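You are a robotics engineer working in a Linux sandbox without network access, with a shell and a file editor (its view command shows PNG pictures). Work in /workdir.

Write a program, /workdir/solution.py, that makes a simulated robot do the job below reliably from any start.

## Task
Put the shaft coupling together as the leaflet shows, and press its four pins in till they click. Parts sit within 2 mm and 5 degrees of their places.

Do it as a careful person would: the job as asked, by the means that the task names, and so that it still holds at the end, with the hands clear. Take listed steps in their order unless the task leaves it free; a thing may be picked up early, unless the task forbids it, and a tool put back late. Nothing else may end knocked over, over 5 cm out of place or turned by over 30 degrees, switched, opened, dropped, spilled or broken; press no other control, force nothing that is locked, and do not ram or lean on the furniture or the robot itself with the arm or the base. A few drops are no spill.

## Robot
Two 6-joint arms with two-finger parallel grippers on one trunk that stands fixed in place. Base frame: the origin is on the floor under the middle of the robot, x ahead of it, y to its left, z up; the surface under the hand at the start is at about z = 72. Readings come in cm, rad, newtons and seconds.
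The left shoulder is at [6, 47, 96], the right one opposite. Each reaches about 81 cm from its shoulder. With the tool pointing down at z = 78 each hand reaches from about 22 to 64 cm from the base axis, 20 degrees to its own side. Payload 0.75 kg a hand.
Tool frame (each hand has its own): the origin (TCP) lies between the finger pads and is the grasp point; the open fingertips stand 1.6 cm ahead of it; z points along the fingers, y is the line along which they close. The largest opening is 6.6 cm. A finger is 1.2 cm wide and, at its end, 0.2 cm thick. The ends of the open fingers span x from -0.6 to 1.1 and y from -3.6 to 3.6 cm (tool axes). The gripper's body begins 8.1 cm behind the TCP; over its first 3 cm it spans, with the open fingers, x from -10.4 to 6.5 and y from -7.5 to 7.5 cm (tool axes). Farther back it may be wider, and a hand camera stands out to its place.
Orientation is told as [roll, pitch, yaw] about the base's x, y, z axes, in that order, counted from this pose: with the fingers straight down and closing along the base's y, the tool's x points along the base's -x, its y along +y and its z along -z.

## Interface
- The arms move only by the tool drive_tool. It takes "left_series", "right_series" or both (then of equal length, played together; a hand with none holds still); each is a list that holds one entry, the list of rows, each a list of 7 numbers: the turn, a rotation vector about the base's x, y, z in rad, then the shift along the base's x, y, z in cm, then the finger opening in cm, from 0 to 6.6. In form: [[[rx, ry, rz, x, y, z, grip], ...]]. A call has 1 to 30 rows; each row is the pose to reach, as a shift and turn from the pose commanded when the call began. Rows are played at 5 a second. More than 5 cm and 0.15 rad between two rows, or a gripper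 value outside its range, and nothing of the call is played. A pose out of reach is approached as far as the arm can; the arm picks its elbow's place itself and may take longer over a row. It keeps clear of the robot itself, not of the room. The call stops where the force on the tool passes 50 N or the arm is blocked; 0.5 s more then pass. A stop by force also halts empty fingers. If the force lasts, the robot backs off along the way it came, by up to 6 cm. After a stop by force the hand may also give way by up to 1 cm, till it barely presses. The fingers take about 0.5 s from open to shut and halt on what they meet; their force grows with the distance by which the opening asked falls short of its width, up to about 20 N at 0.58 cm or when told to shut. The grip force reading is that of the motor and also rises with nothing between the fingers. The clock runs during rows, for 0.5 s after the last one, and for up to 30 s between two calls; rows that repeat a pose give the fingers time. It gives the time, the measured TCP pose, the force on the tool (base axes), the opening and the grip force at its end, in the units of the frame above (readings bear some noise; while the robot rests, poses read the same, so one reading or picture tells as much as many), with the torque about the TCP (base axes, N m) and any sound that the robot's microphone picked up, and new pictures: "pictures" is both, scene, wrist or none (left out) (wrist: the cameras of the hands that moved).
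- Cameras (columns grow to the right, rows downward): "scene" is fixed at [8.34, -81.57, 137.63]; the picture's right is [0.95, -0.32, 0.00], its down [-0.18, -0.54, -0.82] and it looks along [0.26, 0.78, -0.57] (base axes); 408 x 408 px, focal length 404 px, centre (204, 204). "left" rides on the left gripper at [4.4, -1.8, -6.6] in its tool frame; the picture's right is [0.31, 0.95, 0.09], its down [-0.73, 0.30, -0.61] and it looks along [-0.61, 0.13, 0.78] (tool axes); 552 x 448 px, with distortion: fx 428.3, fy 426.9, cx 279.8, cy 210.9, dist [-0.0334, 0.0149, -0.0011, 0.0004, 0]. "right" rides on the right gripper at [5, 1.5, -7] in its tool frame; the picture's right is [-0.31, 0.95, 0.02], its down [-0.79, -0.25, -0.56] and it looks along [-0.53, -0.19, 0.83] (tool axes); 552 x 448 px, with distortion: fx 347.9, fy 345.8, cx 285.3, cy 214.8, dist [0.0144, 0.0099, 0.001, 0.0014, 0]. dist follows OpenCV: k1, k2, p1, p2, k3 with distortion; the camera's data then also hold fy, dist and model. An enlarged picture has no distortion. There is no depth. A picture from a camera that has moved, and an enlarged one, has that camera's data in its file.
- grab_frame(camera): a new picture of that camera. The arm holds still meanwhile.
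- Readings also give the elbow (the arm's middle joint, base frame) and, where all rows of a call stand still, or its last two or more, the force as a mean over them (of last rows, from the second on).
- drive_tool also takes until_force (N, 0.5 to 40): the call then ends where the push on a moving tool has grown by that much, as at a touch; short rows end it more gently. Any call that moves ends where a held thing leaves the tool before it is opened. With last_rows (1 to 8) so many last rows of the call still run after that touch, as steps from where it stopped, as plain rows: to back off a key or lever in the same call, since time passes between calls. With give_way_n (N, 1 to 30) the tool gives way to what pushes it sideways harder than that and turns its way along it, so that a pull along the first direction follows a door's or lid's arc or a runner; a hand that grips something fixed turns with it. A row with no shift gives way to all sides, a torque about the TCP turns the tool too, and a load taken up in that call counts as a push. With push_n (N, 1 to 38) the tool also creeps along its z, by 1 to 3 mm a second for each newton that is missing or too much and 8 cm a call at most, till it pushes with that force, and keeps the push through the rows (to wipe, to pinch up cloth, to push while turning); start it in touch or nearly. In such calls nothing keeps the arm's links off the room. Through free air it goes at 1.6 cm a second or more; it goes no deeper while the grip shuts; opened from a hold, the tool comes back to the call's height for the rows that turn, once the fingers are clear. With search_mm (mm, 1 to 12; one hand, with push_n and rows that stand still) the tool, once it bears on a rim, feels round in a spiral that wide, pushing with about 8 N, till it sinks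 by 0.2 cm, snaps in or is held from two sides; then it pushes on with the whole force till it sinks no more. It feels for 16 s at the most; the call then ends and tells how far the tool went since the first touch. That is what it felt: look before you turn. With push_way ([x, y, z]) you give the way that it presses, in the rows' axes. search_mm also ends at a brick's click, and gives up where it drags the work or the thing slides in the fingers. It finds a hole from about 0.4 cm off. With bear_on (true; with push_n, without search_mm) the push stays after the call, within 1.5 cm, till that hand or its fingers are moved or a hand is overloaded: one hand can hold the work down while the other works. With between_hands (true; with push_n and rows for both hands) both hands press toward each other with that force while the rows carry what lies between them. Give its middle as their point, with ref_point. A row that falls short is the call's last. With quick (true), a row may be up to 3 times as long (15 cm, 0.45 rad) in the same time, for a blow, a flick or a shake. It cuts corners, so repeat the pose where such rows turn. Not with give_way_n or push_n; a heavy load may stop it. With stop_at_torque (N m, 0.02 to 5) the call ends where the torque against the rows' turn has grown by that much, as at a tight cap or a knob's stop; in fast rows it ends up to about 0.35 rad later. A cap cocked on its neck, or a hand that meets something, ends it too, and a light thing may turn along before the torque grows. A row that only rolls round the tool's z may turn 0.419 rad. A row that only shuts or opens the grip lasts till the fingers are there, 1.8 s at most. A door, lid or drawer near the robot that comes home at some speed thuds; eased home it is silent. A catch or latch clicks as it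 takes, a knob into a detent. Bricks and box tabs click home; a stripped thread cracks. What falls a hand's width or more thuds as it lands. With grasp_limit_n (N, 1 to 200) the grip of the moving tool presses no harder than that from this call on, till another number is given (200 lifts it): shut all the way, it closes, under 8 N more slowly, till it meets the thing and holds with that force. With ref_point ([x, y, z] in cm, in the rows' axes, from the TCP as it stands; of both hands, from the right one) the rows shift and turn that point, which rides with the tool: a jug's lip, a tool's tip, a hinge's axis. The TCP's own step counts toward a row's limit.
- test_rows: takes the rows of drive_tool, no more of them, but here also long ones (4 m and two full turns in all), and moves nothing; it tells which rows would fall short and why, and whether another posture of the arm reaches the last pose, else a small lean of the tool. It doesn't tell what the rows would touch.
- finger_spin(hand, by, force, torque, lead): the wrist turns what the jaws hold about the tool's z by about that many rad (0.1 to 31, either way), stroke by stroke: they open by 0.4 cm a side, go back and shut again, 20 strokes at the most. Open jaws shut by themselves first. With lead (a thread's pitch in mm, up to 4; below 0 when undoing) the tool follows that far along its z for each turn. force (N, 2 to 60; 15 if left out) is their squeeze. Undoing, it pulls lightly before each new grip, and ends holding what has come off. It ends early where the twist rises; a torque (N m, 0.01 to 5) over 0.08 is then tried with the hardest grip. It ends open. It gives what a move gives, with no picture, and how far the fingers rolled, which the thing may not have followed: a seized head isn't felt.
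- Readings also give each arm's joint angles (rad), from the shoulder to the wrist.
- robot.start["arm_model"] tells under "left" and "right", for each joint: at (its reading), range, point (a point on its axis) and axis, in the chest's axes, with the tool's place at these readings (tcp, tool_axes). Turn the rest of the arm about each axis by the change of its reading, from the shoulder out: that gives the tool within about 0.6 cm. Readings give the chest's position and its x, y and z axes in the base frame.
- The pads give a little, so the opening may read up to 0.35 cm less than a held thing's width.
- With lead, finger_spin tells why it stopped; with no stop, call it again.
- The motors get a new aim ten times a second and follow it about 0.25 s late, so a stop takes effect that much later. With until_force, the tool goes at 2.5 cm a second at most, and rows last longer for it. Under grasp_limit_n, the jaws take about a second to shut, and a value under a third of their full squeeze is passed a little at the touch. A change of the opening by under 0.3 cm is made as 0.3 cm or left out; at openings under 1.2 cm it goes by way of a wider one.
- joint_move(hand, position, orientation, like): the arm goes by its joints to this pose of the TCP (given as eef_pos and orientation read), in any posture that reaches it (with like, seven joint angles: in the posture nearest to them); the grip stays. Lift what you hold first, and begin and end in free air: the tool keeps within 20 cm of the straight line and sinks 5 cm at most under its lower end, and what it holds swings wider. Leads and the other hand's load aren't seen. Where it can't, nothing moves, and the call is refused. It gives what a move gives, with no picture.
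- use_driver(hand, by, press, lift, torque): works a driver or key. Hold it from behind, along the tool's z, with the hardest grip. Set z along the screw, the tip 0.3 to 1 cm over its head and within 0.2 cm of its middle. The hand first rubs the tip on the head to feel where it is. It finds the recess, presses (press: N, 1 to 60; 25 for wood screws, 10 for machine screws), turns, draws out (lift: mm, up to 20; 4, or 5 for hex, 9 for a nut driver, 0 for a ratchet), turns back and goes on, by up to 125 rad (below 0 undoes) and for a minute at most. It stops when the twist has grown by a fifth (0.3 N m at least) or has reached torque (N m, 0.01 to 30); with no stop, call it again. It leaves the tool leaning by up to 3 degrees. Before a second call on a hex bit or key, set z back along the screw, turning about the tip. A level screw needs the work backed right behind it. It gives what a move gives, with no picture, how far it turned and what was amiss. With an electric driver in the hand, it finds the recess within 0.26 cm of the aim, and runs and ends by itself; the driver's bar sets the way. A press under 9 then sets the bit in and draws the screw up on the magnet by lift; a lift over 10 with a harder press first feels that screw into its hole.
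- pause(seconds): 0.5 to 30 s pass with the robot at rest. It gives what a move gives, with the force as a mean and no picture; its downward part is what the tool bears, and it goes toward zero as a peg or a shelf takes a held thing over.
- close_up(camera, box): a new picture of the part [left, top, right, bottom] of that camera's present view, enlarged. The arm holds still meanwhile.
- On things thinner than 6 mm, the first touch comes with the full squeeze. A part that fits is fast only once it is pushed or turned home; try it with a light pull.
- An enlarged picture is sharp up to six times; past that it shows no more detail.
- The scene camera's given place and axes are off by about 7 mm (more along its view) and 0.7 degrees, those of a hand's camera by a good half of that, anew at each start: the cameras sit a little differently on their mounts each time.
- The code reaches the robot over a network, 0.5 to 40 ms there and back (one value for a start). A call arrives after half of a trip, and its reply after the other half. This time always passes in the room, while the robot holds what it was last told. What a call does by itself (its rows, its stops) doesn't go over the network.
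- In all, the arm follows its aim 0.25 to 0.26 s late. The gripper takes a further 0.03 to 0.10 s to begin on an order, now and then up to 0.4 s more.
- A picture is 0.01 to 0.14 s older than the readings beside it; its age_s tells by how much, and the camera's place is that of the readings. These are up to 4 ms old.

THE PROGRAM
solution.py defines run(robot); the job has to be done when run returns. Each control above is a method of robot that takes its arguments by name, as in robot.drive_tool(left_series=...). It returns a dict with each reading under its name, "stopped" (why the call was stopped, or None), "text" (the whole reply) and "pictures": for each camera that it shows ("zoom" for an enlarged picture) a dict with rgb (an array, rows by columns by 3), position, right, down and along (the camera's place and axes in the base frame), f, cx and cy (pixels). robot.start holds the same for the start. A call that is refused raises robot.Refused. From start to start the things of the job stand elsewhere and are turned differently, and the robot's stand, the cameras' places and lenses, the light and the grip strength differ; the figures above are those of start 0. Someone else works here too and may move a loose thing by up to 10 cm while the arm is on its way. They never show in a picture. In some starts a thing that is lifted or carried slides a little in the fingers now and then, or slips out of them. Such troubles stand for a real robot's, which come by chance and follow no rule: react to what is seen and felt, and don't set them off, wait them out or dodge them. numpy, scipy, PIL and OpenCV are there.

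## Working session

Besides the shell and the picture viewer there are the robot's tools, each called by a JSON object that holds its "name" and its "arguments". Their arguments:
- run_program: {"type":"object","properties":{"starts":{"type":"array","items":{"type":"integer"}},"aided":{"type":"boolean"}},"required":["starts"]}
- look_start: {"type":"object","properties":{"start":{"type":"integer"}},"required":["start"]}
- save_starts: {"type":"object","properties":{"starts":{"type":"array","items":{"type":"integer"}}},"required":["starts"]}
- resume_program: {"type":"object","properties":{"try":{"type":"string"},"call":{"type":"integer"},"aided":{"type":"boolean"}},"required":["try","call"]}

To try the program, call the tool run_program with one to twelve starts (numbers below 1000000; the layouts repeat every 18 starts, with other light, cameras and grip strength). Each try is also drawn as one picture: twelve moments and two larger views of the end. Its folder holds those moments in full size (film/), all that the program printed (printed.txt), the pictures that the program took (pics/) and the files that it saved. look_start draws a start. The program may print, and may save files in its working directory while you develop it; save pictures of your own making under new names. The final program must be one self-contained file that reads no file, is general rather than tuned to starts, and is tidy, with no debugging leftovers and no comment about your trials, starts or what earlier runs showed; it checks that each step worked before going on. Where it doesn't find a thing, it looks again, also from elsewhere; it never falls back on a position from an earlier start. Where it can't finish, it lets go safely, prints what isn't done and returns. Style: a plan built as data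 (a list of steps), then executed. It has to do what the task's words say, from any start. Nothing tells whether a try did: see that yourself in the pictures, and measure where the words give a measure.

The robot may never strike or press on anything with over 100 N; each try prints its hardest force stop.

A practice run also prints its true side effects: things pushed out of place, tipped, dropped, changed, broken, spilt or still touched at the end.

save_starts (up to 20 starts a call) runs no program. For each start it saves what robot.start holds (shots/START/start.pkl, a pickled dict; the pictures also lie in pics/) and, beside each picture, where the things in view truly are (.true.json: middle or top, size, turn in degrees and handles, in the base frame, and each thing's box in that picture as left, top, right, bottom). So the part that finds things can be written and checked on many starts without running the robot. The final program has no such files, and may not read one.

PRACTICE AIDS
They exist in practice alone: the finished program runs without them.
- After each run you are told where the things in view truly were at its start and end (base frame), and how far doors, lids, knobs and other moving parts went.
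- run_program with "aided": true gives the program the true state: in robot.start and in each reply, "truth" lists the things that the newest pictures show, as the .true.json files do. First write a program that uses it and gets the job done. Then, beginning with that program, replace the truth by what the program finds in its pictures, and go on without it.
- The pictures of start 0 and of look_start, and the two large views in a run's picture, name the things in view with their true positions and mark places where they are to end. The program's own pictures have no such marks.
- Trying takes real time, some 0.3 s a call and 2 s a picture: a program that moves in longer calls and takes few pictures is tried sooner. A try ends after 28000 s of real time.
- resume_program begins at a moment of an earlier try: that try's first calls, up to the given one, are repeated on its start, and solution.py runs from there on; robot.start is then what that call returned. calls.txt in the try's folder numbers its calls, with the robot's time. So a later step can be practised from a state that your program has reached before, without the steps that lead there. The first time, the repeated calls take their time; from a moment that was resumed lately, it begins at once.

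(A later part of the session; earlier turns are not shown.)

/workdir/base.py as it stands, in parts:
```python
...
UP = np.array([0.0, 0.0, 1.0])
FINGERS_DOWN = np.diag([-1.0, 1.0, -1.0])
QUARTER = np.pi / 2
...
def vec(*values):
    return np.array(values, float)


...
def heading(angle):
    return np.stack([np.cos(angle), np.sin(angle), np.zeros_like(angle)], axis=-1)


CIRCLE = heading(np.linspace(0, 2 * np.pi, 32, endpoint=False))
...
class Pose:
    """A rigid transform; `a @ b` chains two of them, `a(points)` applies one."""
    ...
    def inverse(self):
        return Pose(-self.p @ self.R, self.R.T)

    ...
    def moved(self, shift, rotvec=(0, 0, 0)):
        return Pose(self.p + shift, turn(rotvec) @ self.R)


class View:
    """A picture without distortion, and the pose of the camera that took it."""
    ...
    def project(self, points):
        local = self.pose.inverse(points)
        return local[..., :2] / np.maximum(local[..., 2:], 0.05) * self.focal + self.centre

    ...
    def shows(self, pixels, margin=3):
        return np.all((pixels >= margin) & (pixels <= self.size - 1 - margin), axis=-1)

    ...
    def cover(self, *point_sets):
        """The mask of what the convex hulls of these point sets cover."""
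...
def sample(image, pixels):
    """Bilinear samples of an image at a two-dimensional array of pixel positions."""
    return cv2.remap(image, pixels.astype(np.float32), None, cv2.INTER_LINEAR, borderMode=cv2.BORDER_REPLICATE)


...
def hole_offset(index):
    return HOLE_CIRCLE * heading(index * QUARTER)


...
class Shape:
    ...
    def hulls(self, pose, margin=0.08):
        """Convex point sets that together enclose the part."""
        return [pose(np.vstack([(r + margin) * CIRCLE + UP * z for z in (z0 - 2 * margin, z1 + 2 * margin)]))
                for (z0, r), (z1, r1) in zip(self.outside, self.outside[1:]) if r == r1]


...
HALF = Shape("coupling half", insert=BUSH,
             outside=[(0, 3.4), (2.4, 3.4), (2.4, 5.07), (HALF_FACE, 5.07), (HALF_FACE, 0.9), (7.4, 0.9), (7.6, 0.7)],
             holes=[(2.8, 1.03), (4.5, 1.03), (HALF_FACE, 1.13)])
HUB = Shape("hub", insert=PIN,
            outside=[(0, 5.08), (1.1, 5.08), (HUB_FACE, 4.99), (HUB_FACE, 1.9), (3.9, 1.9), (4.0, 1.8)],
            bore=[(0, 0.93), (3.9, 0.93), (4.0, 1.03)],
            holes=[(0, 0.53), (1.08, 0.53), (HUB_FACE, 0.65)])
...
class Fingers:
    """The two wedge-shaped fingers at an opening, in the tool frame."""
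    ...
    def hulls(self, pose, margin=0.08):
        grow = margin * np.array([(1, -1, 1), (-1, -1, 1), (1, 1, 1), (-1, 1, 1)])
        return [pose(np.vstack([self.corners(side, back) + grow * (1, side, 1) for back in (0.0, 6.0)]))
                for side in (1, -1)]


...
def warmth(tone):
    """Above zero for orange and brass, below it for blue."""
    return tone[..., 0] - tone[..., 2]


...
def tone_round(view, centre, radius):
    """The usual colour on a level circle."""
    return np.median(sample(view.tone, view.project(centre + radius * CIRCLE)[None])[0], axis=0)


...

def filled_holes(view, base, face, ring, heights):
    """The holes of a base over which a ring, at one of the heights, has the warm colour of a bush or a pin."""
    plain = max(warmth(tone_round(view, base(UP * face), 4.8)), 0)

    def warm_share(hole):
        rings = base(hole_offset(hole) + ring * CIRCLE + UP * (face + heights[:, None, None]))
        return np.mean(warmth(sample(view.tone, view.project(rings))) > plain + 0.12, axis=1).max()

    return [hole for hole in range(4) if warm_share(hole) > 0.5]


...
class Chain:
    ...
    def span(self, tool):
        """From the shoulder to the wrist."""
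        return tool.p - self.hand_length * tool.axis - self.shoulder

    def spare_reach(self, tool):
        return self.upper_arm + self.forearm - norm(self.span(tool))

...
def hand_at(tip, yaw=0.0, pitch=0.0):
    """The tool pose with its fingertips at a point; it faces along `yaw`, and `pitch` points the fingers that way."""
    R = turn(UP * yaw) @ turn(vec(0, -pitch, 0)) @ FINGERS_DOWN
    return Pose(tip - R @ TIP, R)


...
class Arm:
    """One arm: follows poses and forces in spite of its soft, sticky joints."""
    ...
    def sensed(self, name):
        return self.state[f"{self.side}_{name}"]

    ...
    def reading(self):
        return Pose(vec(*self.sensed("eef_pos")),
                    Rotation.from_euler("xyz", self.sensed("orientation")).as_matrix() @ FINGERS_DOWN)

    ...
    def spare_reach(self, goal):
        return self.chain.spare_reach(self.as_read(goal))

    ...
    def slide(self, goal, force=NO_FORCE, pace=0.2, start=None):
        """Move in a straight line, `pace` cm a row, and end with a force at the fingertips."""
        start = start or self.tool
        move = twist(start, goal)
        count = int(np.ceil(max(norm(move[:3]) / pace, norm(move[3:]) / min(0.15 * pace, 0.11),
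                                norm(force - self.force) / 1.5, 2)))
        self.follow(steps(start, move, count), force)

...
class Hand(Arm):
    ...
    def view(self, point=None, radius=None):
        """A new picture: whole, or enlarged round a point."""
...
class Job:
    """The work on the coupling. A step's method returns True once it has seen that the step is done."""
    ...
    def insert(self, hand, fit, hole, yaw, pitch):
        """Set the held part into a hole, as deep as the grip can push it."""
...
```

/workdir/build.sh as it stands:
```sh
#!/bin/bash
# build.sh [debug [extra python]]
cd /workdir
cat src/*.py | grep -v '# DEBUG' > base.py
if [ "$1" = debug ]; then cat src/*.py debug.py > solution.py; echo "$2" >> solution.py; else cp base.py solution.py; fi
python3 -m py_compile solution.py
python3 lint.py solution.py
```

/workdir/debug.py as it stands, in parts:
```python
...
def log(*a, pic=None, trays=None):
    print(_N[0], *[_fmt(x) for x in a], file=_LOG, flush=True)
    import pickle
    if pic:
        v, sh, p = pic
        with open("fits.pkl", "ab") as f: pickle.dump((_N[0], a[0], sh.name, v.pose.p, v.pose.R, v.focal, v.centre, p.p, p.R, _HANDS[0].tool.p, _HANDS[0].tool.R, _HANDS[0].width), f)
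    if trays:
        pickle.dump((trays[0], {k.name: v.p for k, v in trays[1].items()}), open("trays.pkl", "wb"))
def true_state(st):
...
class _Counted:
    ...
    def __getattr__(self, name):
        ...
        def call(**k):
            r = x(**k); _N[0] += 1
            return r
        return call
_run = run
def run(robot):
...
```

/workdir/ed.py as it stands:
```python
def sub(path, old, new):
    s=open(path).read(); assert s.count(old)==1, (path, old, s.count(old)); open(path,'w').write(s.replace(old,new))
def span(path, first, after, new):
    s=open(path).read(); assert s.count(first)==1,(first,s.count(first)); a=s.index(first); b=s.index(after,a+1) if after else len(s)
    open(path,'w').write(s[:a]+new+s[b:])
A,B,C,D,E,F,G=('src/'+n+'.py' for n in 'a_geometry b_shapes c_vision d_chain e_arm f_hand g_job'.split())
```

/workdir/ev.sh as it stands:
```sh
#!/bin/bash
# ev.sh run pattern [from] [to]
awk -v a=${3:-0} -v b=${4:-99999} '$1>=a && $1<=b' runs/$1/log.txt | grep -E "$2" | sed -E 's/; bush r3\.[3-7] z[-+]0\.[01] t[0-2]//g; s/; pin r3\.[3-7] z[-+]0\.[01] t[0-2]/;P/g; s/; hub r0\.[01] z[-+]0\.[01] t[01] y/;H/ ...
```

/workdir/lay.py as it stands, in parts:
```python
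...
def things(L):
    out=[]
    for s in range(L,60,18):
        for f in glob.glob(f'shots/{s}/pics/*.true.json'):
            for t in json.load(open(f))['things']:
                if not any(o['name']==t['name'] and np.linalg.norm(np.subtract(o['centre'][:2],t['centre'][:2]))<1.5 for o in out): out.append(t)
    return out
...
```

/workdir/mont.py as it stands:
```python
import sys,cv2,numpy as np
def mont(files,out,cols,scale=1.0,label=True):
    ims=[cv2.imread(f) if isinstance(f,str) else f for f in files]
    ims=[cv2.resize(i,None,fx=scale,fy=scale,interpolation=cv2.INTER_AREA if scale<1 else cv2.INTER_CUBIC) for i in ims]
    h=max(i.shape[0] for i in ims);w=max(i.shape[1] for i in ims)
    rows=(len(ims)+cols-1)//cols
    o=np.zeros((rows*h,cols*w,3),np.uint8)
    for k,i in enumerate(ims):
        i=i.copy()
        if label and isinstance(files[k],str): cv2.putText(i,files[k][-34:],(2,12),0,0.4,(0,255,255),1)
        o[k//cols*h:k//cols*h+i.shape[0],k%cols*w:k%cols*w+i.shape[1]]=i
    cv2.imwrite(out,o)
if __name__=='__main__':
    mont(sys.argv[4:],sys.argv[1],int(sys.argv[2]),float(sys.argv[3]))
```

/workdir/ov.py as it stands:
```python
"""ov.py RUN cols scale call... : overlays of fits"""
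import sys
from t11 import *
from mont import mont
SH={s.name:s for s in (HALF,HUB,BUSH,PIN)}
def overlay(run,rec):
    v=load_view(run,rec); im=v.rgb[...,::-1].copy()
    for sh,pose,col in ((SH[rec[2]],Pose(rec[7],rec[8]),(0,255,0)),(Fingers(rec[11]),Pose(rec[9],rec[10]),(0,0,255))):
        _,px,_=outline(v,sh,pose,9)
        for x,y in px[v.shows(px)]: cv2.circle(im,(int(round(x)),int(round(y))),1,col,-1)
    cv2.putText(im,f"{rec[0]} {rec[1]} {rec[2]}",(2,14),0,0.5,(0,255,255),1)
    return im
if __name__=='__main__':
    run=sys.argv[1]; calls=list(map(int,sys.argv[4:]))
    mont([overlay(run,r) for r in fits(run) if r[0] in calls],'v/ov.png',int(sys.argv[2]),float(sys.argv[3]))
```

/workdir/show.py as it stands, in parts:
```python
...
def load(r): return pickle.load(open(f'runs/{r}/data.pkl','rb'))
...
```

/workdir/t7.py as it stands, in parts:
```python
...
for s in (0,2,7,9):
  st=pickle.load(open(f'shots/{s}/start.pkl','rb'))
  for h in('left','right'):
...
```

```bash
cd /workdir && n=$(grep "===== set pin 4" runs/040_start113/log.txt | head -1 | cut -d' ' -f1); ./ev.sh 040_start113 "=====|SETB|pressed|tops|filled|fallen|stance|given|took|heard" $n | cut -c1-150 | head -60
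```

```text
787 ===== set pin 4 into the hub
793 filled [0 1 3] T 34.9,-2.6/93/0;H-1; pin r3.5 z+1.1 t1; pin r3.5 z+1.1 t2; pin r3.5 z+1.0 t2
802 fallen pin 0.78 [43.08 -30.25 72.21] off [-0.52 -0.09 1.03] axis [0. -0.71 0.71]
802 ===== set pin 4 into the hub
806 filled [0 1 3] T 34.9,-2.6/93/0;H-1; pin r3.5 z+1.1 t1; pin r3.5 z+1.1 t2; pin r3.5 z+1.0 t2
812 fallen pin 0.78 [43.14 -30.65 71.83] off [-0.36 -0.12 0.66] axis [-0. -0.7 0.71]
817 stance [-88.5 -113.35 -28.65 44.4]
828 took pin 1.44 [1.07 -0.1 4.94] [-0.23 0.02 -0.97]
833 heard thud
833 SETBACK stopped in row 14 (right hand): the held thing left the tool; the commanded pose is now the measured one T 34.9,-2.6/93/0;H-1; pin r3.5 z+
833 ===== set pin 4 into the hub
838 filled [0 1 3] T 34.9,-2.6/93/0;H-1; pin r3.5 z+1.1 t1; pin r3.5 z+1.1 t2; pin r3.5 z+1.0 t2
844 fallen pin 0.77 [38.46 -24.8 71.75] off [0.42 0.37 -0.8] axis [-0.81 -0.57 0.14]
844 ===== set pin 4 into the hub
850 filled [0 1 3] T 34.9,-2.6/93/0;H-1; pin r3.5 z+1.1 t1; pin r3.5 z+1.1 t2; pin r3.5 z+1.0 t2
858 fallen pin 0.78 [38.66 -24.34 71.92] off [-0.09 -0.11 -0.65] axis [-0.81 -0.57 0.13]
863 stance [-129.65 -166.16 8.59 82.54]
876 took pin 0.84 [1.95 0.39 1.19] [-0.98 -0.21 -0.02]
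882 given [0.87 0.82 1.55 2.11 1.16 -2.59] [32.05 9.89 89.79] [0.25 0.07 0.97]
891 SETBACK the pin is not where it was T 34.9,-2.6/93/0;H-1; pin r3.5 z+1.1 t1; pin r4.3 z+22.0 t98; pin r3.5 z+1.1 t2; pin r3.5 z+1.0 t2
891 ===== set pin 4 into the hub
911 filled [0 1 3] T 34.9,-2.6/93/0;H-1; pin r3.5 z+1.1 t1; pin r3.5 z+1.1 t2; pin r3.5 z+1.0 t2
920 fallen pin 0.79 [38.75 -23.97 71.95] off [0.04 -0.22 -0.62] axis [-0.62 -0.77 0.13]
925 stance [-127. -163.7 8.59 82.39]
939 took pin 0.91 [1.74 -0.03 1.25] [-1. 0.02 -0.02]
945 given [0.87 0.82 1.54 2.1 1.16 -2.59] [31.97 9.53 89.75] [0.01 0.02 1.]
958 took pin 1.50 [0.07 0.39 5.04] [0.06 -0.12 -0.99]
985 ===== press the pins in till they click
992 filled [0 1 3] T 34.9,-2.6/93/0;H0; pin r3.5 z+1.1 t1; pin r3.5 z+1.1 t0; pin r3.5 z+1.1 t2; pin r3.5 z+1.0 t2
999 filled [0 1 2 3] T 34.9,-2.6/93/0;H0; pin r3.5 z+1.1 t1; pin r3.5 z+1.1 t0; pin r3.5 z+1.1 t2; pin r3.5 z+1.0 t2
999 ===== press the pins in till they click
1005 filled [0 1 3] T 34.9,-2.6/93/0;H0; pin r3.5 z+1.1 t1; pin r3.5 z+1.1 t0; pin r3.5 z+1.1 t2; pin r3.5 z+1.0 t2
1011 filled [0 1 2 3] T 34.9,-2.6/93/0;H0; pin r3.5 z+1.1 t1; pin r3.5 z+1.1 t0; pin r3.5 z+1.1 t2; pin r3.5 z+1.0 t2
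1011 ===== press the pins in till they click
1017 filled [0 1 3] T 34.9,-2.6/93/0;H0; pin r3.5 z+1.1 t1; pin r3.5 z+1.1 t0; pin r3.5 z+1.1 t2; pin r3.5 z+1.0 t2
1023 filled [0 1 2 3] T 34.9,-2.6/93/0;H0; pin r3.5 z+1.1 t1; pin r3.5 z+1.1 t0; pin r3.5 z+1.1 t2; pin r3.5 z+1.0 t2
1023 ===== press the pins in till they click
1029 filled [0 1 3] T 34.9,-2.6/93/0;H0; pin r3.5 z+1.1 t1; pin r3.5 z+1.1 t0; pin r3.5 z+1.1 t2; pin r3.5 z+1.0 t2
1035 filled [0 1 2 3] T 34.9,-2.6/93/0;H0; pin r3.5 z+1.1 t1; pin r3.5 z+1.1 t0; pin r3.5 z+1.1 t2; pin r3.5 z+1.0 t2
1035 ===== press the pins in till they click
1041 filled [0 1 3] T 34.9,-2.6/93/0;H0; pin r3.5 z+1.1 t1; pin r3.5 z+1.1 t0; pin r3.5 z+1.1 t2; pin r3.5 z+1.0 t2
1047 filled [0 1 2 3] T 34.9,-2.6/93/0;H0; pin r3.5 z+1.1 t1; pin r3.5 z+1.1 t0; pin r3.5 z+1.1 t2; pin r3.5 z+1.0 t2
1047 ===== take the hands away
```

```bash
cd /workdir && sed -n 386,402p runs/040_start121/calls.txt | tr '\n' ';'; cat > x4.py <<'E'
def run(robot):
    print(robot.start["text"][:900])
E
./build.sh debug "$(cat x4.py)"; ./ev.sh 040_start113 "warm|spot hub" 985 1012; python3 ov.py 040_start113 2 1 992 999
```

```text
386 437.8 s joint_move;387 438.5 s joint_move;388 439.3 s joint_move;389 441.8 s drive_tool;390 443.9 s drive_tool;391 443.9 s close_up;392 445.5 s drive_tool;393 446.6 s drive_tool;394 446.6 s test_rows;395 447.7 s drive_tool;396 450.5 s drive_tool;397 451.2 s joint_move;398 452.8 s drive_tool;399 452.8 s close_up;400 453.0 s grab_frame;401 455.4 s drive_tool;402 456.1 s joint_move;992 spot hub 0.63 [34.59 -1.27 76.68] off [-0.31 1.28 0.05] lean [0.03 -0.06]
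992 warm [1.00 1.00 0.31 1.00]
999 spot hub 0.76 [34.9 -2.5 76.59] off [0.3 -1.23 -0.09] lean [-0.33 -0.13]
999 warm [1.00 1.00 1.00 0.84]
1005 spot hub 0.63 [34.63 -1.27 76.69] off [-0.28 1.28 0.09] lean [-0.05 0.04]
1005 warm [1.00 1.00 0.34 1.00]
1011 spot hub 0.76 [34.93 -2.53 76.6] off [0.3 -1.26 -0.09] lean [0.01 0.03]
1011 warm [1.00 1.00 1.00 0.91]
```

View /workdir/v/ov.png

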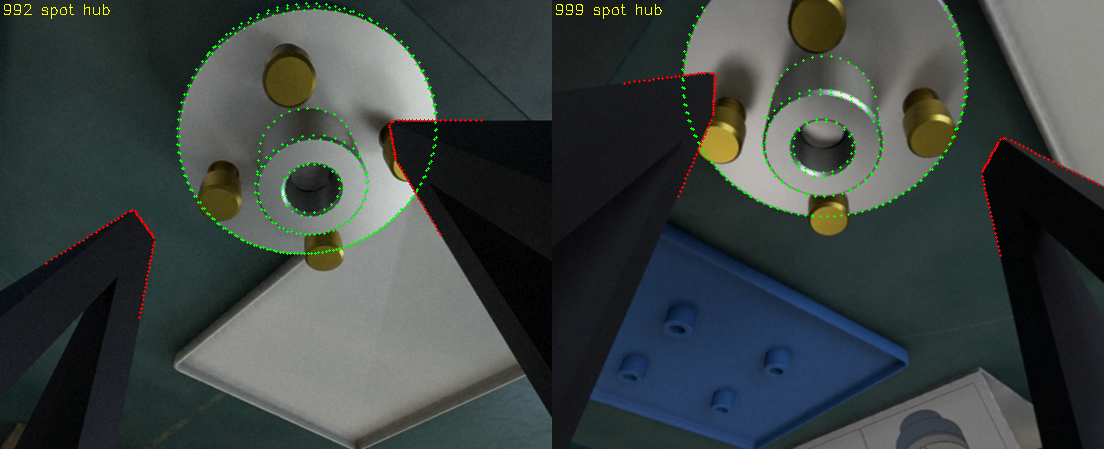

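{"name": "resume_program", "arguments": {"try": "040_start121", "call": 393}}

```text
start 121: the program ran to its end; ended at 447 s after 0 calls; force stops 1, the hardest at 86 N; side effects: coupling hub is still touched; picture: runs/041_start121/film.png
truly, at the start (base frame, cm): coupling half middle [47.1, -15.3, 75.9], turned -12.0 degrees; coupling hub middle [43.6, 8.0, 74.5], turned -30.0 degrees; rubber bush middle [33.5, 18.4, 73.4], turned 39.0 degrees; rubber bush middle [34.5, 10.7, 73.4], turned 116.0 degrees; rubber bush middle [33.0, 6.6, 73.4], turned -31.0 degrees; rubber bush middle [34.2, 3.0, 73.4], turned 105.0 degrees; coupling pin middle [31.9, -37.5, 74.5], turned -77.0 degrees; coupling pin middle [32.9, -45.5, 74.5], turned -148.0 degrees; coupling pin middle [41.2, -36.5, 74.5], turned -72.0 degrees; coupling pin middle [42.5, -46.1, 74.5], turned 150.0 degrees; coupling bush tray middle [40.6, 9.3, 72.8], turned -88.0 degrees; coupling pin tray middle [38.6, -43.0, 73.1], turned -90.0 degrees; flapped carton near flap middle [64.3, -9.2, 81.4], turned to 186.0 degrees (shut 0.0, open 186.0); steel sleeve middle [64.2, 17.5, 78.7], turned 46.0 degrees; shaft coupling leaflet middle [65.8, -43.2, 85.3], turned -90.0 degrees; rusty steel sleeve middle [67.4, 16.6, 81.3], turned -159.0 degrees
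truly, at the end (base frame, cm): coupling half middle [29.6, -7.0, 75.9], turned -30.0 degrees; coupling hub middle [29.6, -7.0, 78.9], turned -29.0 degrees; rubber bush middle [26.3, -7.8, 76.0], turned -33.0 degrees; rubber bush middle [30.5, -10.3, 76.0], turned 87.0 degrees; rubber bush middle [33.0, -6.0, 76.0], turned -5.0 degrees; rubber bush middle [28.7, -3.5, 76.0], turned 84.0 degrees; coupling pin middle [31.9, -37.5, 74.5], turned -77.0 degrees; coupling pin middle [32.9, -45.5, 74.5], turned -148.0 degrees; coupling pin middle [41.2, -36.5, 74.5], turned -72.0 degrees; coupling pin middle [42.5, -46.1, 74.5], turned 150.0 degrees; coupling bush tray middle [40.6, 9.3, 72.8], turned -88.0 degrees; coupling pin tray middle [38.6, -43.0, 73.1], turned -90.0 degrees; flapped carton near flap middle [64.3, -9.2, 81.4], turned to 186.0 degrees (shut 0.0, open 186.0); shaft coupling leaflet middle [65.8, -43.2, 85.3], turned -90.0 degrees; steel sleeve middle [64.2, 17.5, 78.7], turned 46.0 degrees
truly, parts that move: flapped carton near flap turns from 0 (shut) to 186 (open) degrees: 186 at the start, 186 to 186 on the way, 186 at the end; flapped carton right flap turns from 0 (shut) to 178 (open) degrees: 159.5 at the start, 159.5 to 159.5 on the way, 159.5 at the end
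time: 446.6
left_eef_pos: [29.0, -9.62, 82.53]
left_orientation: [0.018, -0.128, -1.187]
left_force: [1.8, -4.4, 3.0]
left_torque: [0.08, 0.05, 0.03]
left_gripper_width: 0.0
left_grip_force: 23.4
left_joint angles: [1.19, 1.033, 0.0, 0.667, -0.019, 1.314, 0.009]
left_elbow: [16.71, 20.2, 106.2]
right_eef_pos: [30.29, -39.93, 99.5]
right_orientation: [-0.033, -0.052, -0.003]
right_force: [1.7, -0.6, 1.3]
right_torque: [-0.06, 0.09, 0.03]
right_gripper_width: 1.25
right_grip_force: 0.0
right_joint angles: [0.321, -0.351, 0.0, 2.15, -0.049, 1.304, 0.337]
right_elbow: [1.5, -48.51, 126.2]
left joints allow a turn about the tool's z of: [2.967, -2.967]
chest position: [-0.02, -0.01, 96.02]
chest axes: [[1.0, 0.0, 0.0001], [0.0, 1.0, -0.0001], [-0.0001, 0.0001, 1.0]]
stops so far: 1, the hardest at 86 N
stopped in row 3 (left hand): the force on the tool passed its limit at 86 N (the readings
```

```bash
cd /workdir && cat > x4.py <<'E'
def run(robot):
    job = Job(robot)
    h = job.hands[0]; h.opening = 0
    def show(tag): print(tag, h.reading.p, vec(*h.sensed("orientation")).round(3), "F", h.sensed("force"), h.sensed("torque"), h.width, h.sensed("joint angles"), true_state(h.state)[:60])
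    show("start")
    print("spare", h.spare_reach(h.tool))
    robot.grab_frame(camera="scene"); robot.close_up(camera="scene", box=[100, 100, 260, 260])
    for k in range(6):
        r = robot.drive_tool(left_series=[[[0, 0, 0, 0, 0, -0.25, 0]] * 2]); h.state.update(r); show(k)
        if r["stopped"]: print(r["stopped"]); break
E
./build.sh debug "$(cat x4.py)"
```

```text
(no output)
```

{"name": "resume_program", "arguments": {"try": "040_start121", "call": 392, "aided": true}}

```text
start 121: the program ran to its end; ended at 451 s after 10 calls; force stops 0; side effects: coupling hub is still touched; picture: runs/042_start121/film.png
truly, at the start (base frame, cm): coupling half middle [47.1, -15.3, 75.9], turned -12.0 degrees; coupling hub middle [43.6, 8.0, 74.5], turned -30.0 degrees; rubber bush middle [33.5, 18.4, 73.4], turned 39.0 degrees; rubber bush middle [34.5, 10.7, 73.4], turned 116.0 degrees; rubber bush middle [33.0, 6.6, 73.4], turned -31.0 degrees; rubber bush middle [34.2, 3.0, 73.4], turned 105.0 degrees; coupling pin middle [31.9, -37.5, 74.5], turned -77.0 degrees; coupling pin middle [32.9, -45.5, 74.5], turned -148.0 degrees; coupling pin middle [41.2, -36.5, 74.5], turned -72.0 degrees; coupling pin middle [42.5, -46.1, 74.5], turned 150.0 degrees; coupling bush tray middle [40.6, 9.3, 72.8], turned -88.0 degrees; coupling pin tray middle [38.6, -43.0, 73.1], turned -90.0 degrees; flapped carton near flap middle [64.3, -9.2, 81.4], turned to 186.0 degrees (shut 0.0, open 186.0); steel sleeve middle [64.2, 17.5, 78.7], turned 46.0 degrees; shaft coupling leaflet middle [65.8, -43.2, 85.3], turned -90.0 degrees; rusty steel sleeve middle [67.4, 16.6, 81.3], turned -159.0 degrees
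truly, at the end (base frame, cm): coupling half middle [29.5, -8.3, 75.9], turned -19.0 degrees; coupling hub middle [29.5, -8.3, 78.9], turned -20.0 degrees; rubber bush middle [26.4, -9.8, 76.0], turned -22.0 degrees; rubber bush middle [32.7, -6.7, 76.0], turned 6.0 degrees; rubber bush middle [28.0, -5.1, 76.0], turned 95.0 degrees; coupling pin middle [31.9, -37.5, 74.5], turned -77.0 degrees; coupling pin middle [32.9, -45.5, 74.5], turned -148.0 degrees; coupling pin middle [41.2, -36.5, 74.5], turned -72.0 degrees; coupling pin middle [42.5, -46.1, 74.5], turned 150.0 degrees; coupling bush tray middle [40.6, 9.3, 72.8], turned -88.0 degrees; coupling pin tray middle [38.6, -43.0, 73.1], turned -90.0 degrees; flapped carton near flap middle [64.3, -9.2, 81.4], turned to 186.0 degrees (shut 0.0, open 186.0); shaft coupling leaflet middle [65.8, -43.2, 85.3], turned -90.0 degrees
truly, parts that move: flapped carton near flap turns from 0 (shut) to 186 (open) degrees: 186 at the start, 186 to 186 on the way, 186 at the end; flapped carton right flap turns from 0 (shut) to 178 (open) degrees: 159.5 at the start, 159.5 to 159.5 on the way, 159.5 at the end
start [28.86 -8.71 80.76] [ 0.02 -0.08 -1.19] F [-2.7, 8.0, 1.3] [0.01, 0.01, -0.01] 3.71 [1.187, 1.051, 0.0, 0.691, -0.019, 1.318, 0.007] T half[29.3, -7.7, 75.9]/-18/0; hub r0.0 z-0.1 t0 y-1; bush 
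spare 1.8596797472109117
0 [28.92 -8.8  80.76] [ 0.02 -0.09 -1.19] F [-4.4, 11.1, 3.3] [-0.02, 0.16, -0.07] 3.71 [1.187, 1.054, 0.0, 0.684, -0.019, 1.318, 0.007] T half[29.3, -7.8, 75.9]/-18/0; hub r0.1 z-0.1 t0 y-1; bush 
1 [28.94 -8.9  80.79] [ 0.02 -0.09 -1.19] F [-1.3, 4.1, 4.4] [0.14, 0.21, -0.1] 3.68 [1.187, 1.054, 0.0, 0.682, -0.019, 1.314, 0.007] T half[29.4, -7.9, 75.9]/-19/0; hub r0.0 z-0.1 t0 y0; bush r
2 [29.01 -9.03 80.79] [ 0.02 -0.1  -1.19] F [0.1, 1.4, 5.1] [0.18, 0.15, -0.01] 3.68 [1.187, 1.054, 0.0, 0.682, -0.019, 1.306, 0.007] T half[29.4, -8.0, 75.9]/-19/0; hub r0.1 z-0.1 t0 y0; bush r
3 [29.01 -9.11 80.76] [ 0.02 -0.1  -1.18] F [-0.3, 2.0, 7.5] [0.23, 0.17, -0.01] 3.68 [1.187, 1.054, 0.0, 0.684, -0.019, 1.302, 0.009] T half[29.5, -8.1, 75.9]/-19/0; hub r0.0 z-0.1 t0 y0; bush r
4 [29.05 -9.18 80.76] [ 0.02 -0.11 -1.18] F [0.3, 0.1, 9.4] [0.19, 0.14, 0.01] 3.68 [1.187, 1.054, 0.0, 0.684, -0.019, 1.299, 0.009] T half[29.5, -8.2, 75.9]/-19/0; hub r0.0 z-0.1 t0 y0; bush r
5 [29.1  -9.28 80.77] [ 0.02 -0.11 -1.18] F [0.9, -1.3, 12.7] [0.18, 0.14, -0.03] 3.68 [1.187, 1.054, 0.0, 0.684, -0.019, 1.29, 0.009] T half[29.5, -8.3, 75.9]/-19/0; hub r0.0 z-0.1 t0 y-1; bush
```

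```bash
cd /workdir && python3 - <<'E'
from ed import *
sub('debug.py','''            r = x(**k); _N[0] += 1
''','''            r = x(**k); _N[0] += 1
            import pickle
            with open("calls.pkl", "ab") as f: pickle.dump((_N[0], name, k, {a: b for a, b in r.items() if a != "pictures"}), f)
''')
E
cat > cl.py <<'E'
import pickle, sys, numpy as np
np.set_printoptions(precision=3, suppress=True, linewidth=200)
def calls(run):
    out = []
    with open(f"runs/{run}/calls.pkl", "rb") as f:
        while True:
            try: out.append(pickle.load(f))
            except EOFError: return out
if __name__ == "__main__":
    a, b = int(sys.argv[2]), int(sys.argv[3])
    for n, name, k, r in calls(sys.argv[1]):
        if a <= n <= b:
            side = k.get("hand") or k.get("camera") or ("left" if "left_series" in k else "right")
            print(n, name, side, *[r.get(side + "_" + x) for x in ("eef_pos", "orientation", "force", "gripper_width")], r.get("stopped") or "")
            if len(sys.argv) > 4 and side + "_series" in k: print(np.array(k[side + "_series"][0]))
E
./build.sh debug "PLAN[8:-1] = []; ATTEMPTS = 1"
```

```text
(no output)
```

{"name": "run_program", "arguments": {"starts": [121], "aided": true}}

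```text
start 121: the program ran to its end; ended at 473 s after 407 calls; force stops 0; side effects: none; picture: runs/043_start121/film.png
truly, at the start (base frame, cm): coupling half middle [47.1, -15.3, 75.9], turned -12.0 degrees; coupling hub middle [43.6, 8.0, 74.5], turned -30.0 degrees; rubber bush middle [33.5, 18.4, 73.4], turned 39.0 degrees; rubber bush middle [34.5, 10.7, 73.4], turned 116.0 degrees; rubber bush middle [33.0, 6.6, 73.4], turned -31.0 degrees; rubber bush middle [34.2, 3.0, 73.4], turned 105.0 degrees; coupling pin middle [31.9, -37.5, 74.5], turned -77.0 degrees; coupling pin middle [32.9, -45.5, 74.5], turned -148.0 degrees; coupling pin middle [41.2, -36.5, 74.5], turned -72.0 degrees; coupling pin middle [42.5, -46.1, 74.5], turned 150.0 degrees; coupling bush tray middle [40.6, 9.3, 72.8], turned -88.0 degrees; coupling pin tray middle [38.6, -43.0, 73.1], turned -90.0 degrees; flapped carton near flap middle [64.3, -9.2, 81.4], turned to 186.0 degrees (shut 0.0, open 186.0); steel sleeve middle [64.2, 17.5, 78.7], turned 46.0 degrees; shaft coupling leaflet middle [65.8, -43.2, 85.3], turned -90.0 degrees; rusty steel sleeve middle [67.4, 16.6, 81.3], turned -159.0 degrees
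truly, at the end (base frame, cm): coupling half middle [28.1, -6.2, 75.9], turned -13.0 degrees; coupling hub middle [28.1, -6.2, 78.9], turned -13.0 degrees; rubber bush middle [25.1, -8.1, 76.0], turned -18.0 degrees; rubber bush middle [29.9, -9.1, 76.0], turned 104.0 degrees; rubber bush middle [31.0, -4.3, 76.0], turned -75.0 degrees; rubber bush middle [26.2, -3.2, 76.0], turned 95.0 degrees; coupling pin middle [31.9, -37.5, 74.5], turned -77.0 degrees; coupling pin middle [32.9, -45.5, 74.5], turned -148.0 degrees; coupling pin middle [41.2, -36.5, 74.5], turned -72.0 degrees; coupling pin middle [42.5, -46.1, 74.5], turned 150.0 degrees; coupling pin tray middle [38.6, -43.0, 73.1], turned -90.0 degrees; shaft coupling leaflet middle [65.8, -43.2, 85.3], turned -90.0 degrees; coupling bush tray middle [40.6, 9.5, 72.8], turned -89.0 degrees
truly, parts that move: flapped carton near flap turns from 0 (shut) to 186 (open) degrees: 186 at the start, 186 to 186 on the way, 186 at the end; flapped carton left flap turns from 0 (shut) to 130 (open) degrees: 117.8 at the start, 117.8 to 117.8 on the way, 117.8 at the end
The coupling is put together.
clicks 0 time 472.6
T half[28.1, -6.2, 75.9]/-13/0; hub r0.0 z-0.1 t0 y0; bush r3.6 z-0.1 t0; bush r3.4 z-0.1 t0; bush r3.5 z-0.1 t0; bush r3.6 z-0.1 t0
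calls 407 real 687 cpu 15
```

```bash
cd /workdir && n=$(grep "hub short" runs/043_start121/log.txt | head -1 | cut -d' ' -f1); python3 cl.py 043_start121 $((n-1)) $n rows; ./ev.sh 043_start121 "hub" $((n-15)); cat > x4.py <<'E'
def run(robot):
    st = dict(robot.start)
    h = Arm(robot, "left", st); h.opening = 0
    def show(tag): print(tag, h.reading.p, vec(*h.sensed("orientation")).round(3), "F", h.sensed("force"), h.sensed("torque"), h.width, true_state(h.state)[:60])
    h.force = -2 * UP
    t = h.tool
    for k, (d, r) in enumerate([((0, -0.1, -0.55), (0, 0, 0)), ((0, -0.1, -0.55), (0.02, 0.01, 0)), ((0, -0.1, -0.55), (-0.02, -0.01, 0)), ((0, 0.3, -0.55), (0.04, 0.02, 0)), ((0, -0.3, -0.55), (-0.04, -0.02, 0.03))]):
        h.slide(t.moved(vec(*d), r), -3 * UP); show(k)
E
./build.sh debug "$(cat x4.py)"
```

```text
400 drive_tool left [27.74, -7.18, 80.58] [0.019, -0.012, -1.18] [-2.3, 6.9, -0.6] 3.74 
[[ 0.001  0.002 -0.001  0.046 -0.223 -0.091  0.   ]
 [ 0.005  0.002 -0.001 -0.001 -0.285 -0.245  0.   ]
 [ 0.005  0.002 -0.001 -0.001 -0.285 -0.245  0.   ]]
401 drive_tool left [27.75, -7.22, 80.55] [0.019, -0.014, -1.18] [0.0, 3.5, 6.4] 3.74 
[[ 0.009  0.005 -0.    -0.002  0.288 -0.451  0.   ]
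 [ 0.01   0.006  0.    -0.024  0.3   -0.715  0.   ]
 [ 0.011  0.006  0.    -0.043  0.303 -0.968  0.   ]
 [ 0.011  0.006  0.    -0.043  0.303 -0.968  0.   ]]
387 took hub 3.74 [0.25 0.1 3.85] [-0. -0. -1.]
388 load hub 0.68 [0.19 0.01 3.77] [-0. -0. -1.] 3.74
394 load hub 0.70 [0.19 0.01 3.76] [0. -0. -1.] 3.74
397 work in 0.10 [-0.05 0.1 -0.65] T 28.1,-6.2/-13/0; hub r0.1 z+1.3 t0 y0
399 load hub 0.70 [0.15 0.01 3.75] [0.01 -0. -1.] 3.74
399 hub turn 0.08 T 28.1,-6.1/-13/0;H0
400 work in 0.15 [-0.02 0.09 0.06] T 28.1,-6.1/-13/0;H0
401 hub short -0.07 T 28.1,-6.2/-13/0;H0
405 spot hub 0.69 [27.65 -7.04 76.84] off [-0.02 -0.01 0.04] lean [0.21 0.06]
405 hub on half [0. 0.07 4.88] 0.03 T 28.1,-6.2/-13/0;H0
```

{"name": "resume_program", "arguments": {"try": "040_start121", "call": 392, "aided": true}}

```text
start 121: the program ran to its end; ended at 453 s after 5 calls; force stops 0; side effects: coupling hub is still touched; picture: runs/044_start121/film.png
truly, at the start (base frame, cm): coupling half middle [47.1, -15.3, 75.9], turned -12.0 degrees; coupling hub middle [43.6, 8.0, 74.5], turned -30.0 degrees; rubber bush middle [33.5, 18.4, 73.4], turned 39.0 degrees; rubber bush middle [34.5, 10.7, 73.4], turned 116.0 degrees; rubber bush middle [33.0, 6.6, 73.4], turned -31.0 degrees; rubber bush middle [34.2, 3.0, 73.4], turned 105.0 degrees; coupling pin middle [31.9, -37.5, 74.5], turned -77.0 degrees; coupling pin middle [32.9, -45.5, 74.5], turned -148.0 degrees; coupling pin middle [41.2, -36.5, 74.5], turned -72.0 degrees; coupling pin middle [42.5, -46.1, 74.5], turned 150.0 degrees; coupling bush tray middle [40.6, 9.3, 72.8], turned -88.0 degrees; coupling pin tray middle [38.6, -43.0, 73.1], turned -90.0 degrees; flapped carton near flap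 middle [64.3, -9.2, 81.4], turned to 186.0 degrees (shut 0.0, open 186.0); steel sleeve middle [64.2, 17.5, 78.7], turned 46.0 degrees; shaft coupling leaflet middle [65.8, -43.2, 85.3], turned -90.0 degrees; rusty steel sleeve middle [67.4, 16.6, 81.3], turned -159.0 degrees
truly, at the end (base frame, cm): coupling half middle [29.5, -8.3, 75.9], turned -19.0 degrees; coupling hub middle [29.4, -8.3, 79.0], turned -20.0 degrees; rubber bush middle [26.3, -9.8, 76.0], turned -22.0 degrees; rubber bush middle [32.6, -6.7, 76.0], turned 6.0 degrees; rubber bush middle [27.9, -5.1, 76.0], turned 95.0 degrees; coupling pin middle [31.9, -37.5, 74.5], turned -77.0 degrees; coupling pin middle [32.9, -45.5, 74.5], turned -148.0 degrees; coupling pin middle [41.2, -36.5, 74.5], turned -72.0 degrees; coupling pin middle [42.5, -46.1, 74.5], turned 150.0 degrees; coupling bush tray middle [40.6, 9.3, 72.8], turned -88.0 degrees; coupling pin tray middle [38.6, -43.0, 73.1], turned -90.0 degrees; flapped carton near flap middle [64.3, -9.2, 81.4], turned to 186.0 degrees (shut 0.0, open 186.0); shaft coupling leaflet middle [65.8, -43.2, 85.3], turned -90.0 degrees
truly, parts that move: flapped carton near flap turns from 0 (shut) to 186 (open) degrees: 186 at the start, 186 to 186 on the way, 186 at the end
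0 [29.01 -9.1  80.76] [ 0.02 -0.09 -1.18] F [-3.8, 12.1, -1.1] [0.0, 0.12, -0.08] 3.68 T half[29.4, -8.1, 75.9]/-18/0; hub r0.0 z-0.1 t0 y-1; bush 
1 [29.05 -9.23 80.77] [ 0.02 -0.07 -1.18] F [-3.8, 11.2, -0.3] [-0.1, -0.16, 0.09] 3.68 T half[29.5, -8.2, 75.9]/-19/0; hub r0.0 z-0.0 t0 y0; bush r
2 [29.03 -9.27 80.82] [ 0.02 -0.12 -1.18] F [4.7, -8.1, 0.5] [0.09, 0.22, 0.02] 3.68 T half[29.5, -8.3, 75.9]/-19/0; hub r0.0 z-0.0 t0 y0; bush r
3 [29.01 -9.03 80.8 ] [ 0.01 -0.06 -1.18] F [-1.7, 4.5, -1.1] [-0.1, -0.12, 0.05] 3.68 T half[29.4, -8.1, 75.9]/-19/0; hub r0.0 z-0.0 t1 y-2; bush 
4 [28.95 -9.28 80.84] [ 0.02 -0.14 -1.15] F [3.8, -6.4, 0.1] [0.2, 0.3, -0.02] 3.65 T half[29.5, -8.3, 75.9]/-19/0; hub r0.1 z-0.0 t1 y-1; bush
```

```bash
cd /workdir && ls runs/041_start121/film runs/041_start121/pics | head -30; python3 -c "
from PIL import Image
im=Image.open('runs/041_start121/film.png'); print(im.size); w,h=im.size
im.crop((0,int(h*0.58),w,h)).save('v/a.png')"
```

```text
runs/041_start121/film:
00_0s.png
01_24s.png
02_47s.png
03_70s.png
04_92s.png
05_116s.png
06_148s.png
07_188s.png
08_236s.png
09_299s.png
10_369s.png
11_447s.png
(1280, 1000)ls: cannot access 'runs/041_start121/pics': No such file or directory
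```

View /workdir/v/a.png

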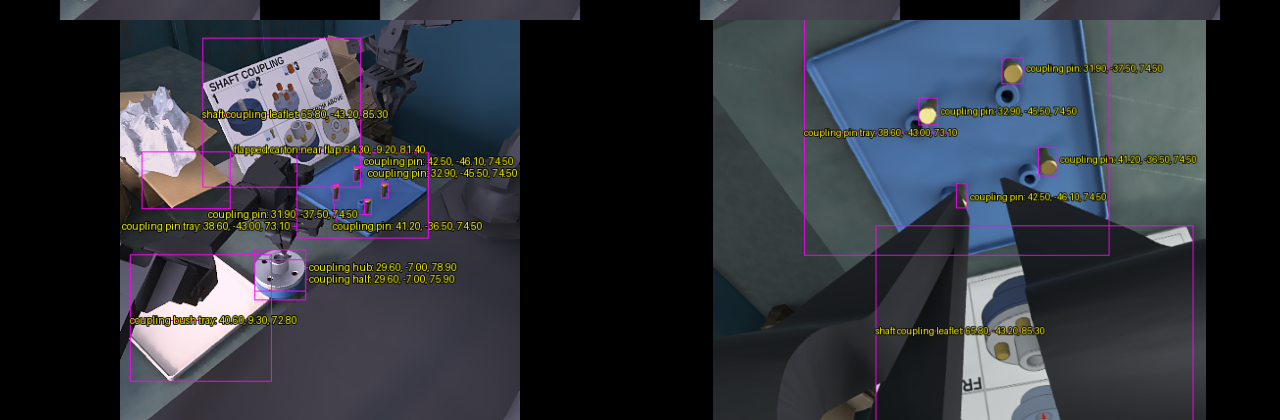

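```bash
cd /workdir && export OMP_NUM_THREADS=1 && ./build.sh && cat > t17.py <<'E'
import pickle, json, glob, numpy as np, cv2
from base import *
tiles=[]
for s in range(18):
    st=pickle.load(open(f'shots/{s}/start.pkl','rb'))
    T=[]
    for f in glob.glob(f'shots/{s}/pics/*.true.json'):
        j=json.load(open(f)); T+= j if isinstance(j,list) else j.get('things',[])
    h=[t for t in T if t['name']=='coupling half'][0]
    z=h['centre'][2]-3.8
    v=View(st['pictures']['scene'])
    xs=np.arange(62,10,-0.25); ys=np.arange(50,-55,-0.33)
    P=np.stack(np.meshgrid(xs,ys,z,indexing='ij'),-1)[:,:,0]
    im=np.ascontiguousarray(sample(v.rgb,v.project(P)))
    for x in (20,25,30): cv2.line(im,(0,int((62-x)/.25)),(im.shape[1],int((62-x)/.25)),(255,255,0) if x!=25 else (255,0,0),1)
    cv2.putText(im,str(s),(3,15),0,0.5,(0,255,0),1)
    tiles.append(im)
tiles+= [tiles[0]*0]*2
cv2.imwrite('v/a.png',np.vstack([np.hstack(tiles[i:i+4]) for i in range(0,20,4)])[...,::-1])
E
python3 t17.py
```

```text
(no output)
```

View /workdir/v/a.png

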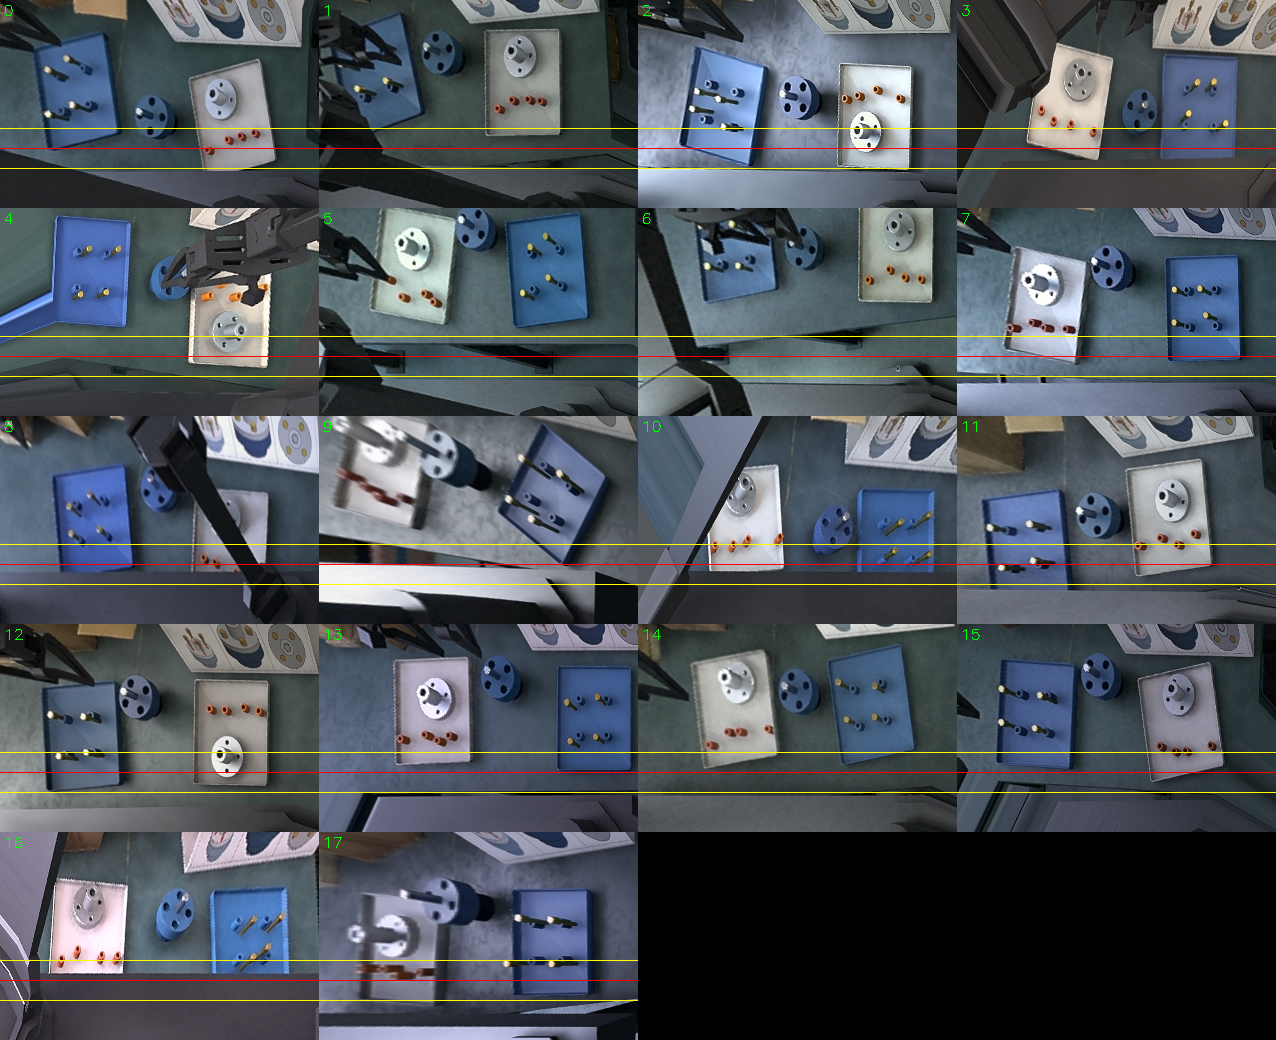

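```bash
cd /workdir && python3 - <<'E'
from ed import *
span(C,'def filled_holes(',None,'''def filled_holes(view, hidden, base, face, ring, heights):
    """The holes of a base over which a ring, at one of the heights, has the warm colour of a bush or a pin."""
    plain = max(warmth(tone_round(view, base(UP * face), 4.8)), 0)

    def warm_share(hole):
        pixels = view.project(base(hole_offset(hole) + ring * CIRCLE + UP * (face + heights[:, None, None])))
        seen = view.shows(pixels) & (sample(hidden.astype(np.float32), pixels) == 0)
        warm = seen & (warmth(sample(view.tone, pixels)) > plain + 0.12)
        return np.max(warm.mean(axis=1) / np.maximum(seen.mean(axis=1), 0.25))

    log("warm", [warm_share(hole) for hole in range(4)])  # DEBUG
    return [hole for hole in range(4) if warm_share(hole) > 0.5]
''')
E
cat > t18.py <<'E'
# where do the pins' tops fall relative to the fingers in the hover view
import pickle, glob, sys
from base import *
import base
def fits(run):
    out=[]
    with open(run+'/fits.pkl','rb') as f:
        while True:
            try: out.append(pickle.load(f))
            except EOFError: return out
for run in sorted(glob.glob('runs/029*')+glob.glob('runs/040*')):
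    calls=[int(l.split()[0]) for l in open(run+'/log.txt') if ' warm ' in l]
    rows=[]
    for n,tag,name,vp,vR,fo,ce,p,R,tp,tR,w in fits(run):
        if n in calls and tag=='spot':
            v=View.__new__(View); v.pose=Pose(vp,vR); v.focal=fo; v.centre=ce; v.rgb=np.zeros((448,552,3)); v.size=vec(552,448)
            sh=HUB if name=='hub' else HALF
            hid=v.cover(*Fingers(w).hulls(Pose(tp,tR)))
            pose=Pose(p,R); worst=1
            for a in np.radians(np.arange(0,360,10)):
                px=v.project(pose(3.5*heading(a)+(sh.insert.radius-.25)*CIRCLE+UP*(sh.face+sh.insert.proud+np.array([0,0.5,1.0])[:,None,None])))
                seen=v.shows(px)&(sample(hid.astype(np.float32),px)==0)
                worst=min(worst,seen.mean(1).max())
            rows.append((name[-4:],'L' if Pose(tp,tR).inverse(vp)[1]<0 else 'R',round(worst,2), Pose(tp,tR).inverse(pose(UP*sh.face)).round(1)))
    d={}
    for a,b,c,e in rows: d.setdefault(a+b,[]).append((c,tuple(e.tolist())))
    print(run[5:],{k:(float(min(x)[0]),min(x)[1]) for k,x in d.items()})
E
python3 t18.py
```

```text
029_start100 {'halfL': (1.0, (-2.1, -0.2, 8.8)), 'halfR': (1.0, (-1.4, -1.2, 8.9)), 'hubR': (0.59, (-1.0, 0.2, 7.4))}
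029_start101 {'halfR': (0.44, (-1.8, 0.1, 9.1)), 'hubL': (0.97, (-1.2, -0.0, 6.9)), 'hubR': (0.0, (-0.2, -0.4, 7.4))}
029_start102 {'halfR': (1.0, (-2.0, -0.1, 8.9)), 'hubL': (0.0, (-0.3, 0.5, 7.1))}
029_start104 {'halfL': (1.0, (-2.0, -0.2, 8.7)), 'halfR': (1.0, (-1.9, -0.2, 8.8)), 'hubR': (0.66, (-1.1, 0.2, 7.4))}
029_start105 {'halfR': (0.88, (-1.7, -0.0, 8.8)), 'hubL': (0.0, (-1.5, -0.9, 7.0))}
029_start106 {'halfL': (0.75, (-1.6, -0.2, 8.9)), 'halfR': (0.44, (-2.3, 0.9, 8.4)), 'hubR': (0.31, (-1.5, 0.7, 7.0))}
029_start107 {'halfL': (1.0, (-1.8, 0.2, 8.5)), 'halfR': (1.0, (-1.8, 0.2, 8.9)), 'hubR': (0.72, (-0.9, 0.4, 7.2))}
029_start98 {'halfR': (0.81, (-2.0, 0.2, 8.9)), 'halfL': (1.0, (-0.8, -0.1, 9.1)), 'hubL': (0.66, (-0.9, -0.1, 7.5))}
029_start99 {'halfL': (0.78, (-1.4, -0.5, 9.0)), 'hubR': (0.62, (-1.4, 0.1, 7.5))}
040_start110 {'halfR': (1.0, (-1.9, 0.1, 8.9)), 'hubR': (0.84, (-1.0, 0.2, 7.4)), 'hubL': (0.69, (-1.2, 0.1, 7.2))}
040_start113 {'halfL': (0.09, (-1.4, -0.3, 8.7)), 'halfR': (0.12, (-2.7, 1.4, 8.5)), 'hubR': (0.0, (-2.3, 1.1, 7.1)), 'hubL': (0.0, (-0.6, 0.1, 7.3))}
040_start121 {'halfL': (0.75, (-2.6, -1.1, 9.0)), 'halfR': (0.78, (-3.0, 0.1, 8.5))}
```

```bash
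cd /workdir && cat > t19.py <<'E'
import pickle
from base import *
rng=np.random.default_rng(0)
L=[]
for s in range(0,18,3):
    st=pickle.load(open(f'shots/{s}/start.pkl','rb'))
    for side in ('left','right'):
        r=Pose(vec(*st[side+'_eef_pos']),Rotation.from_euler('xyz',st[side+'_orientation']).as_matrix()@FINGERS_DOWN)
        v=View(st['pictures'][side],r.inverse); L.append((side,v,v.cover(*Fingers(6.6).hulls(Pose(np.zeros(3)))).astype(np.float32)))
for rise in (5.8,7.3,9,11):
  for extra in (0,0.6,1.2):
    out={'left':[],'right':[]}
    for side,v,hid in L:
        for _ in range(30):
            e=rng.normal(size=3)*(0.6,0.6,0.2)
            tool=hand_at(UP*rise-(0.45*(rise-3)+extra)*vec(1,0,0)+e)
            a0=rng.uniform(0,2); w=1
            for k in range(4):
                px=v.project(tool.inverse(3.5*heading(a0+k*QUARTER)+.55*CIRCLE+UP*np.array([1.2,2.2])[:,None,None]))
                seen=v.shows(px)&(sample(hid,px)==0); w=min(w,seen.mean(1).min())
            out[side].append(w)
    print(rise,extra,{k:round(float(np.mean(np.array(x)<0.4)),2) for k,x in out.items()})
E
python3 t19.py
```

```text
5.8 0 {'left': 0.22, 'right': 0.04}
5.8 0.6 {'left': 0.1, 'right': 0.06}
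5.8 1.2 {'left': 0.06, 'right': 0.04}
7.3 0 {'left': 0.08, 'right': 0.01}
7.3 0.6 {'left': 0.04, 'right': 0.01}
7.3 1.2 {'left': 0.03, 'right': 0.03}
9 0 {'left': 0.06, 'right': 0.02}
9 0.6 {'left': 0.0, 'right': 0.0}
9 1.2 {'left': 0.0, 'right': 0.01}
11 0 {'left': 0.03, 'right': 0.0}
11 0.6 {'left': 0.0, 'right': 0.0}
11 1.2 {'left': 0.01, 'right': 0.0}
```

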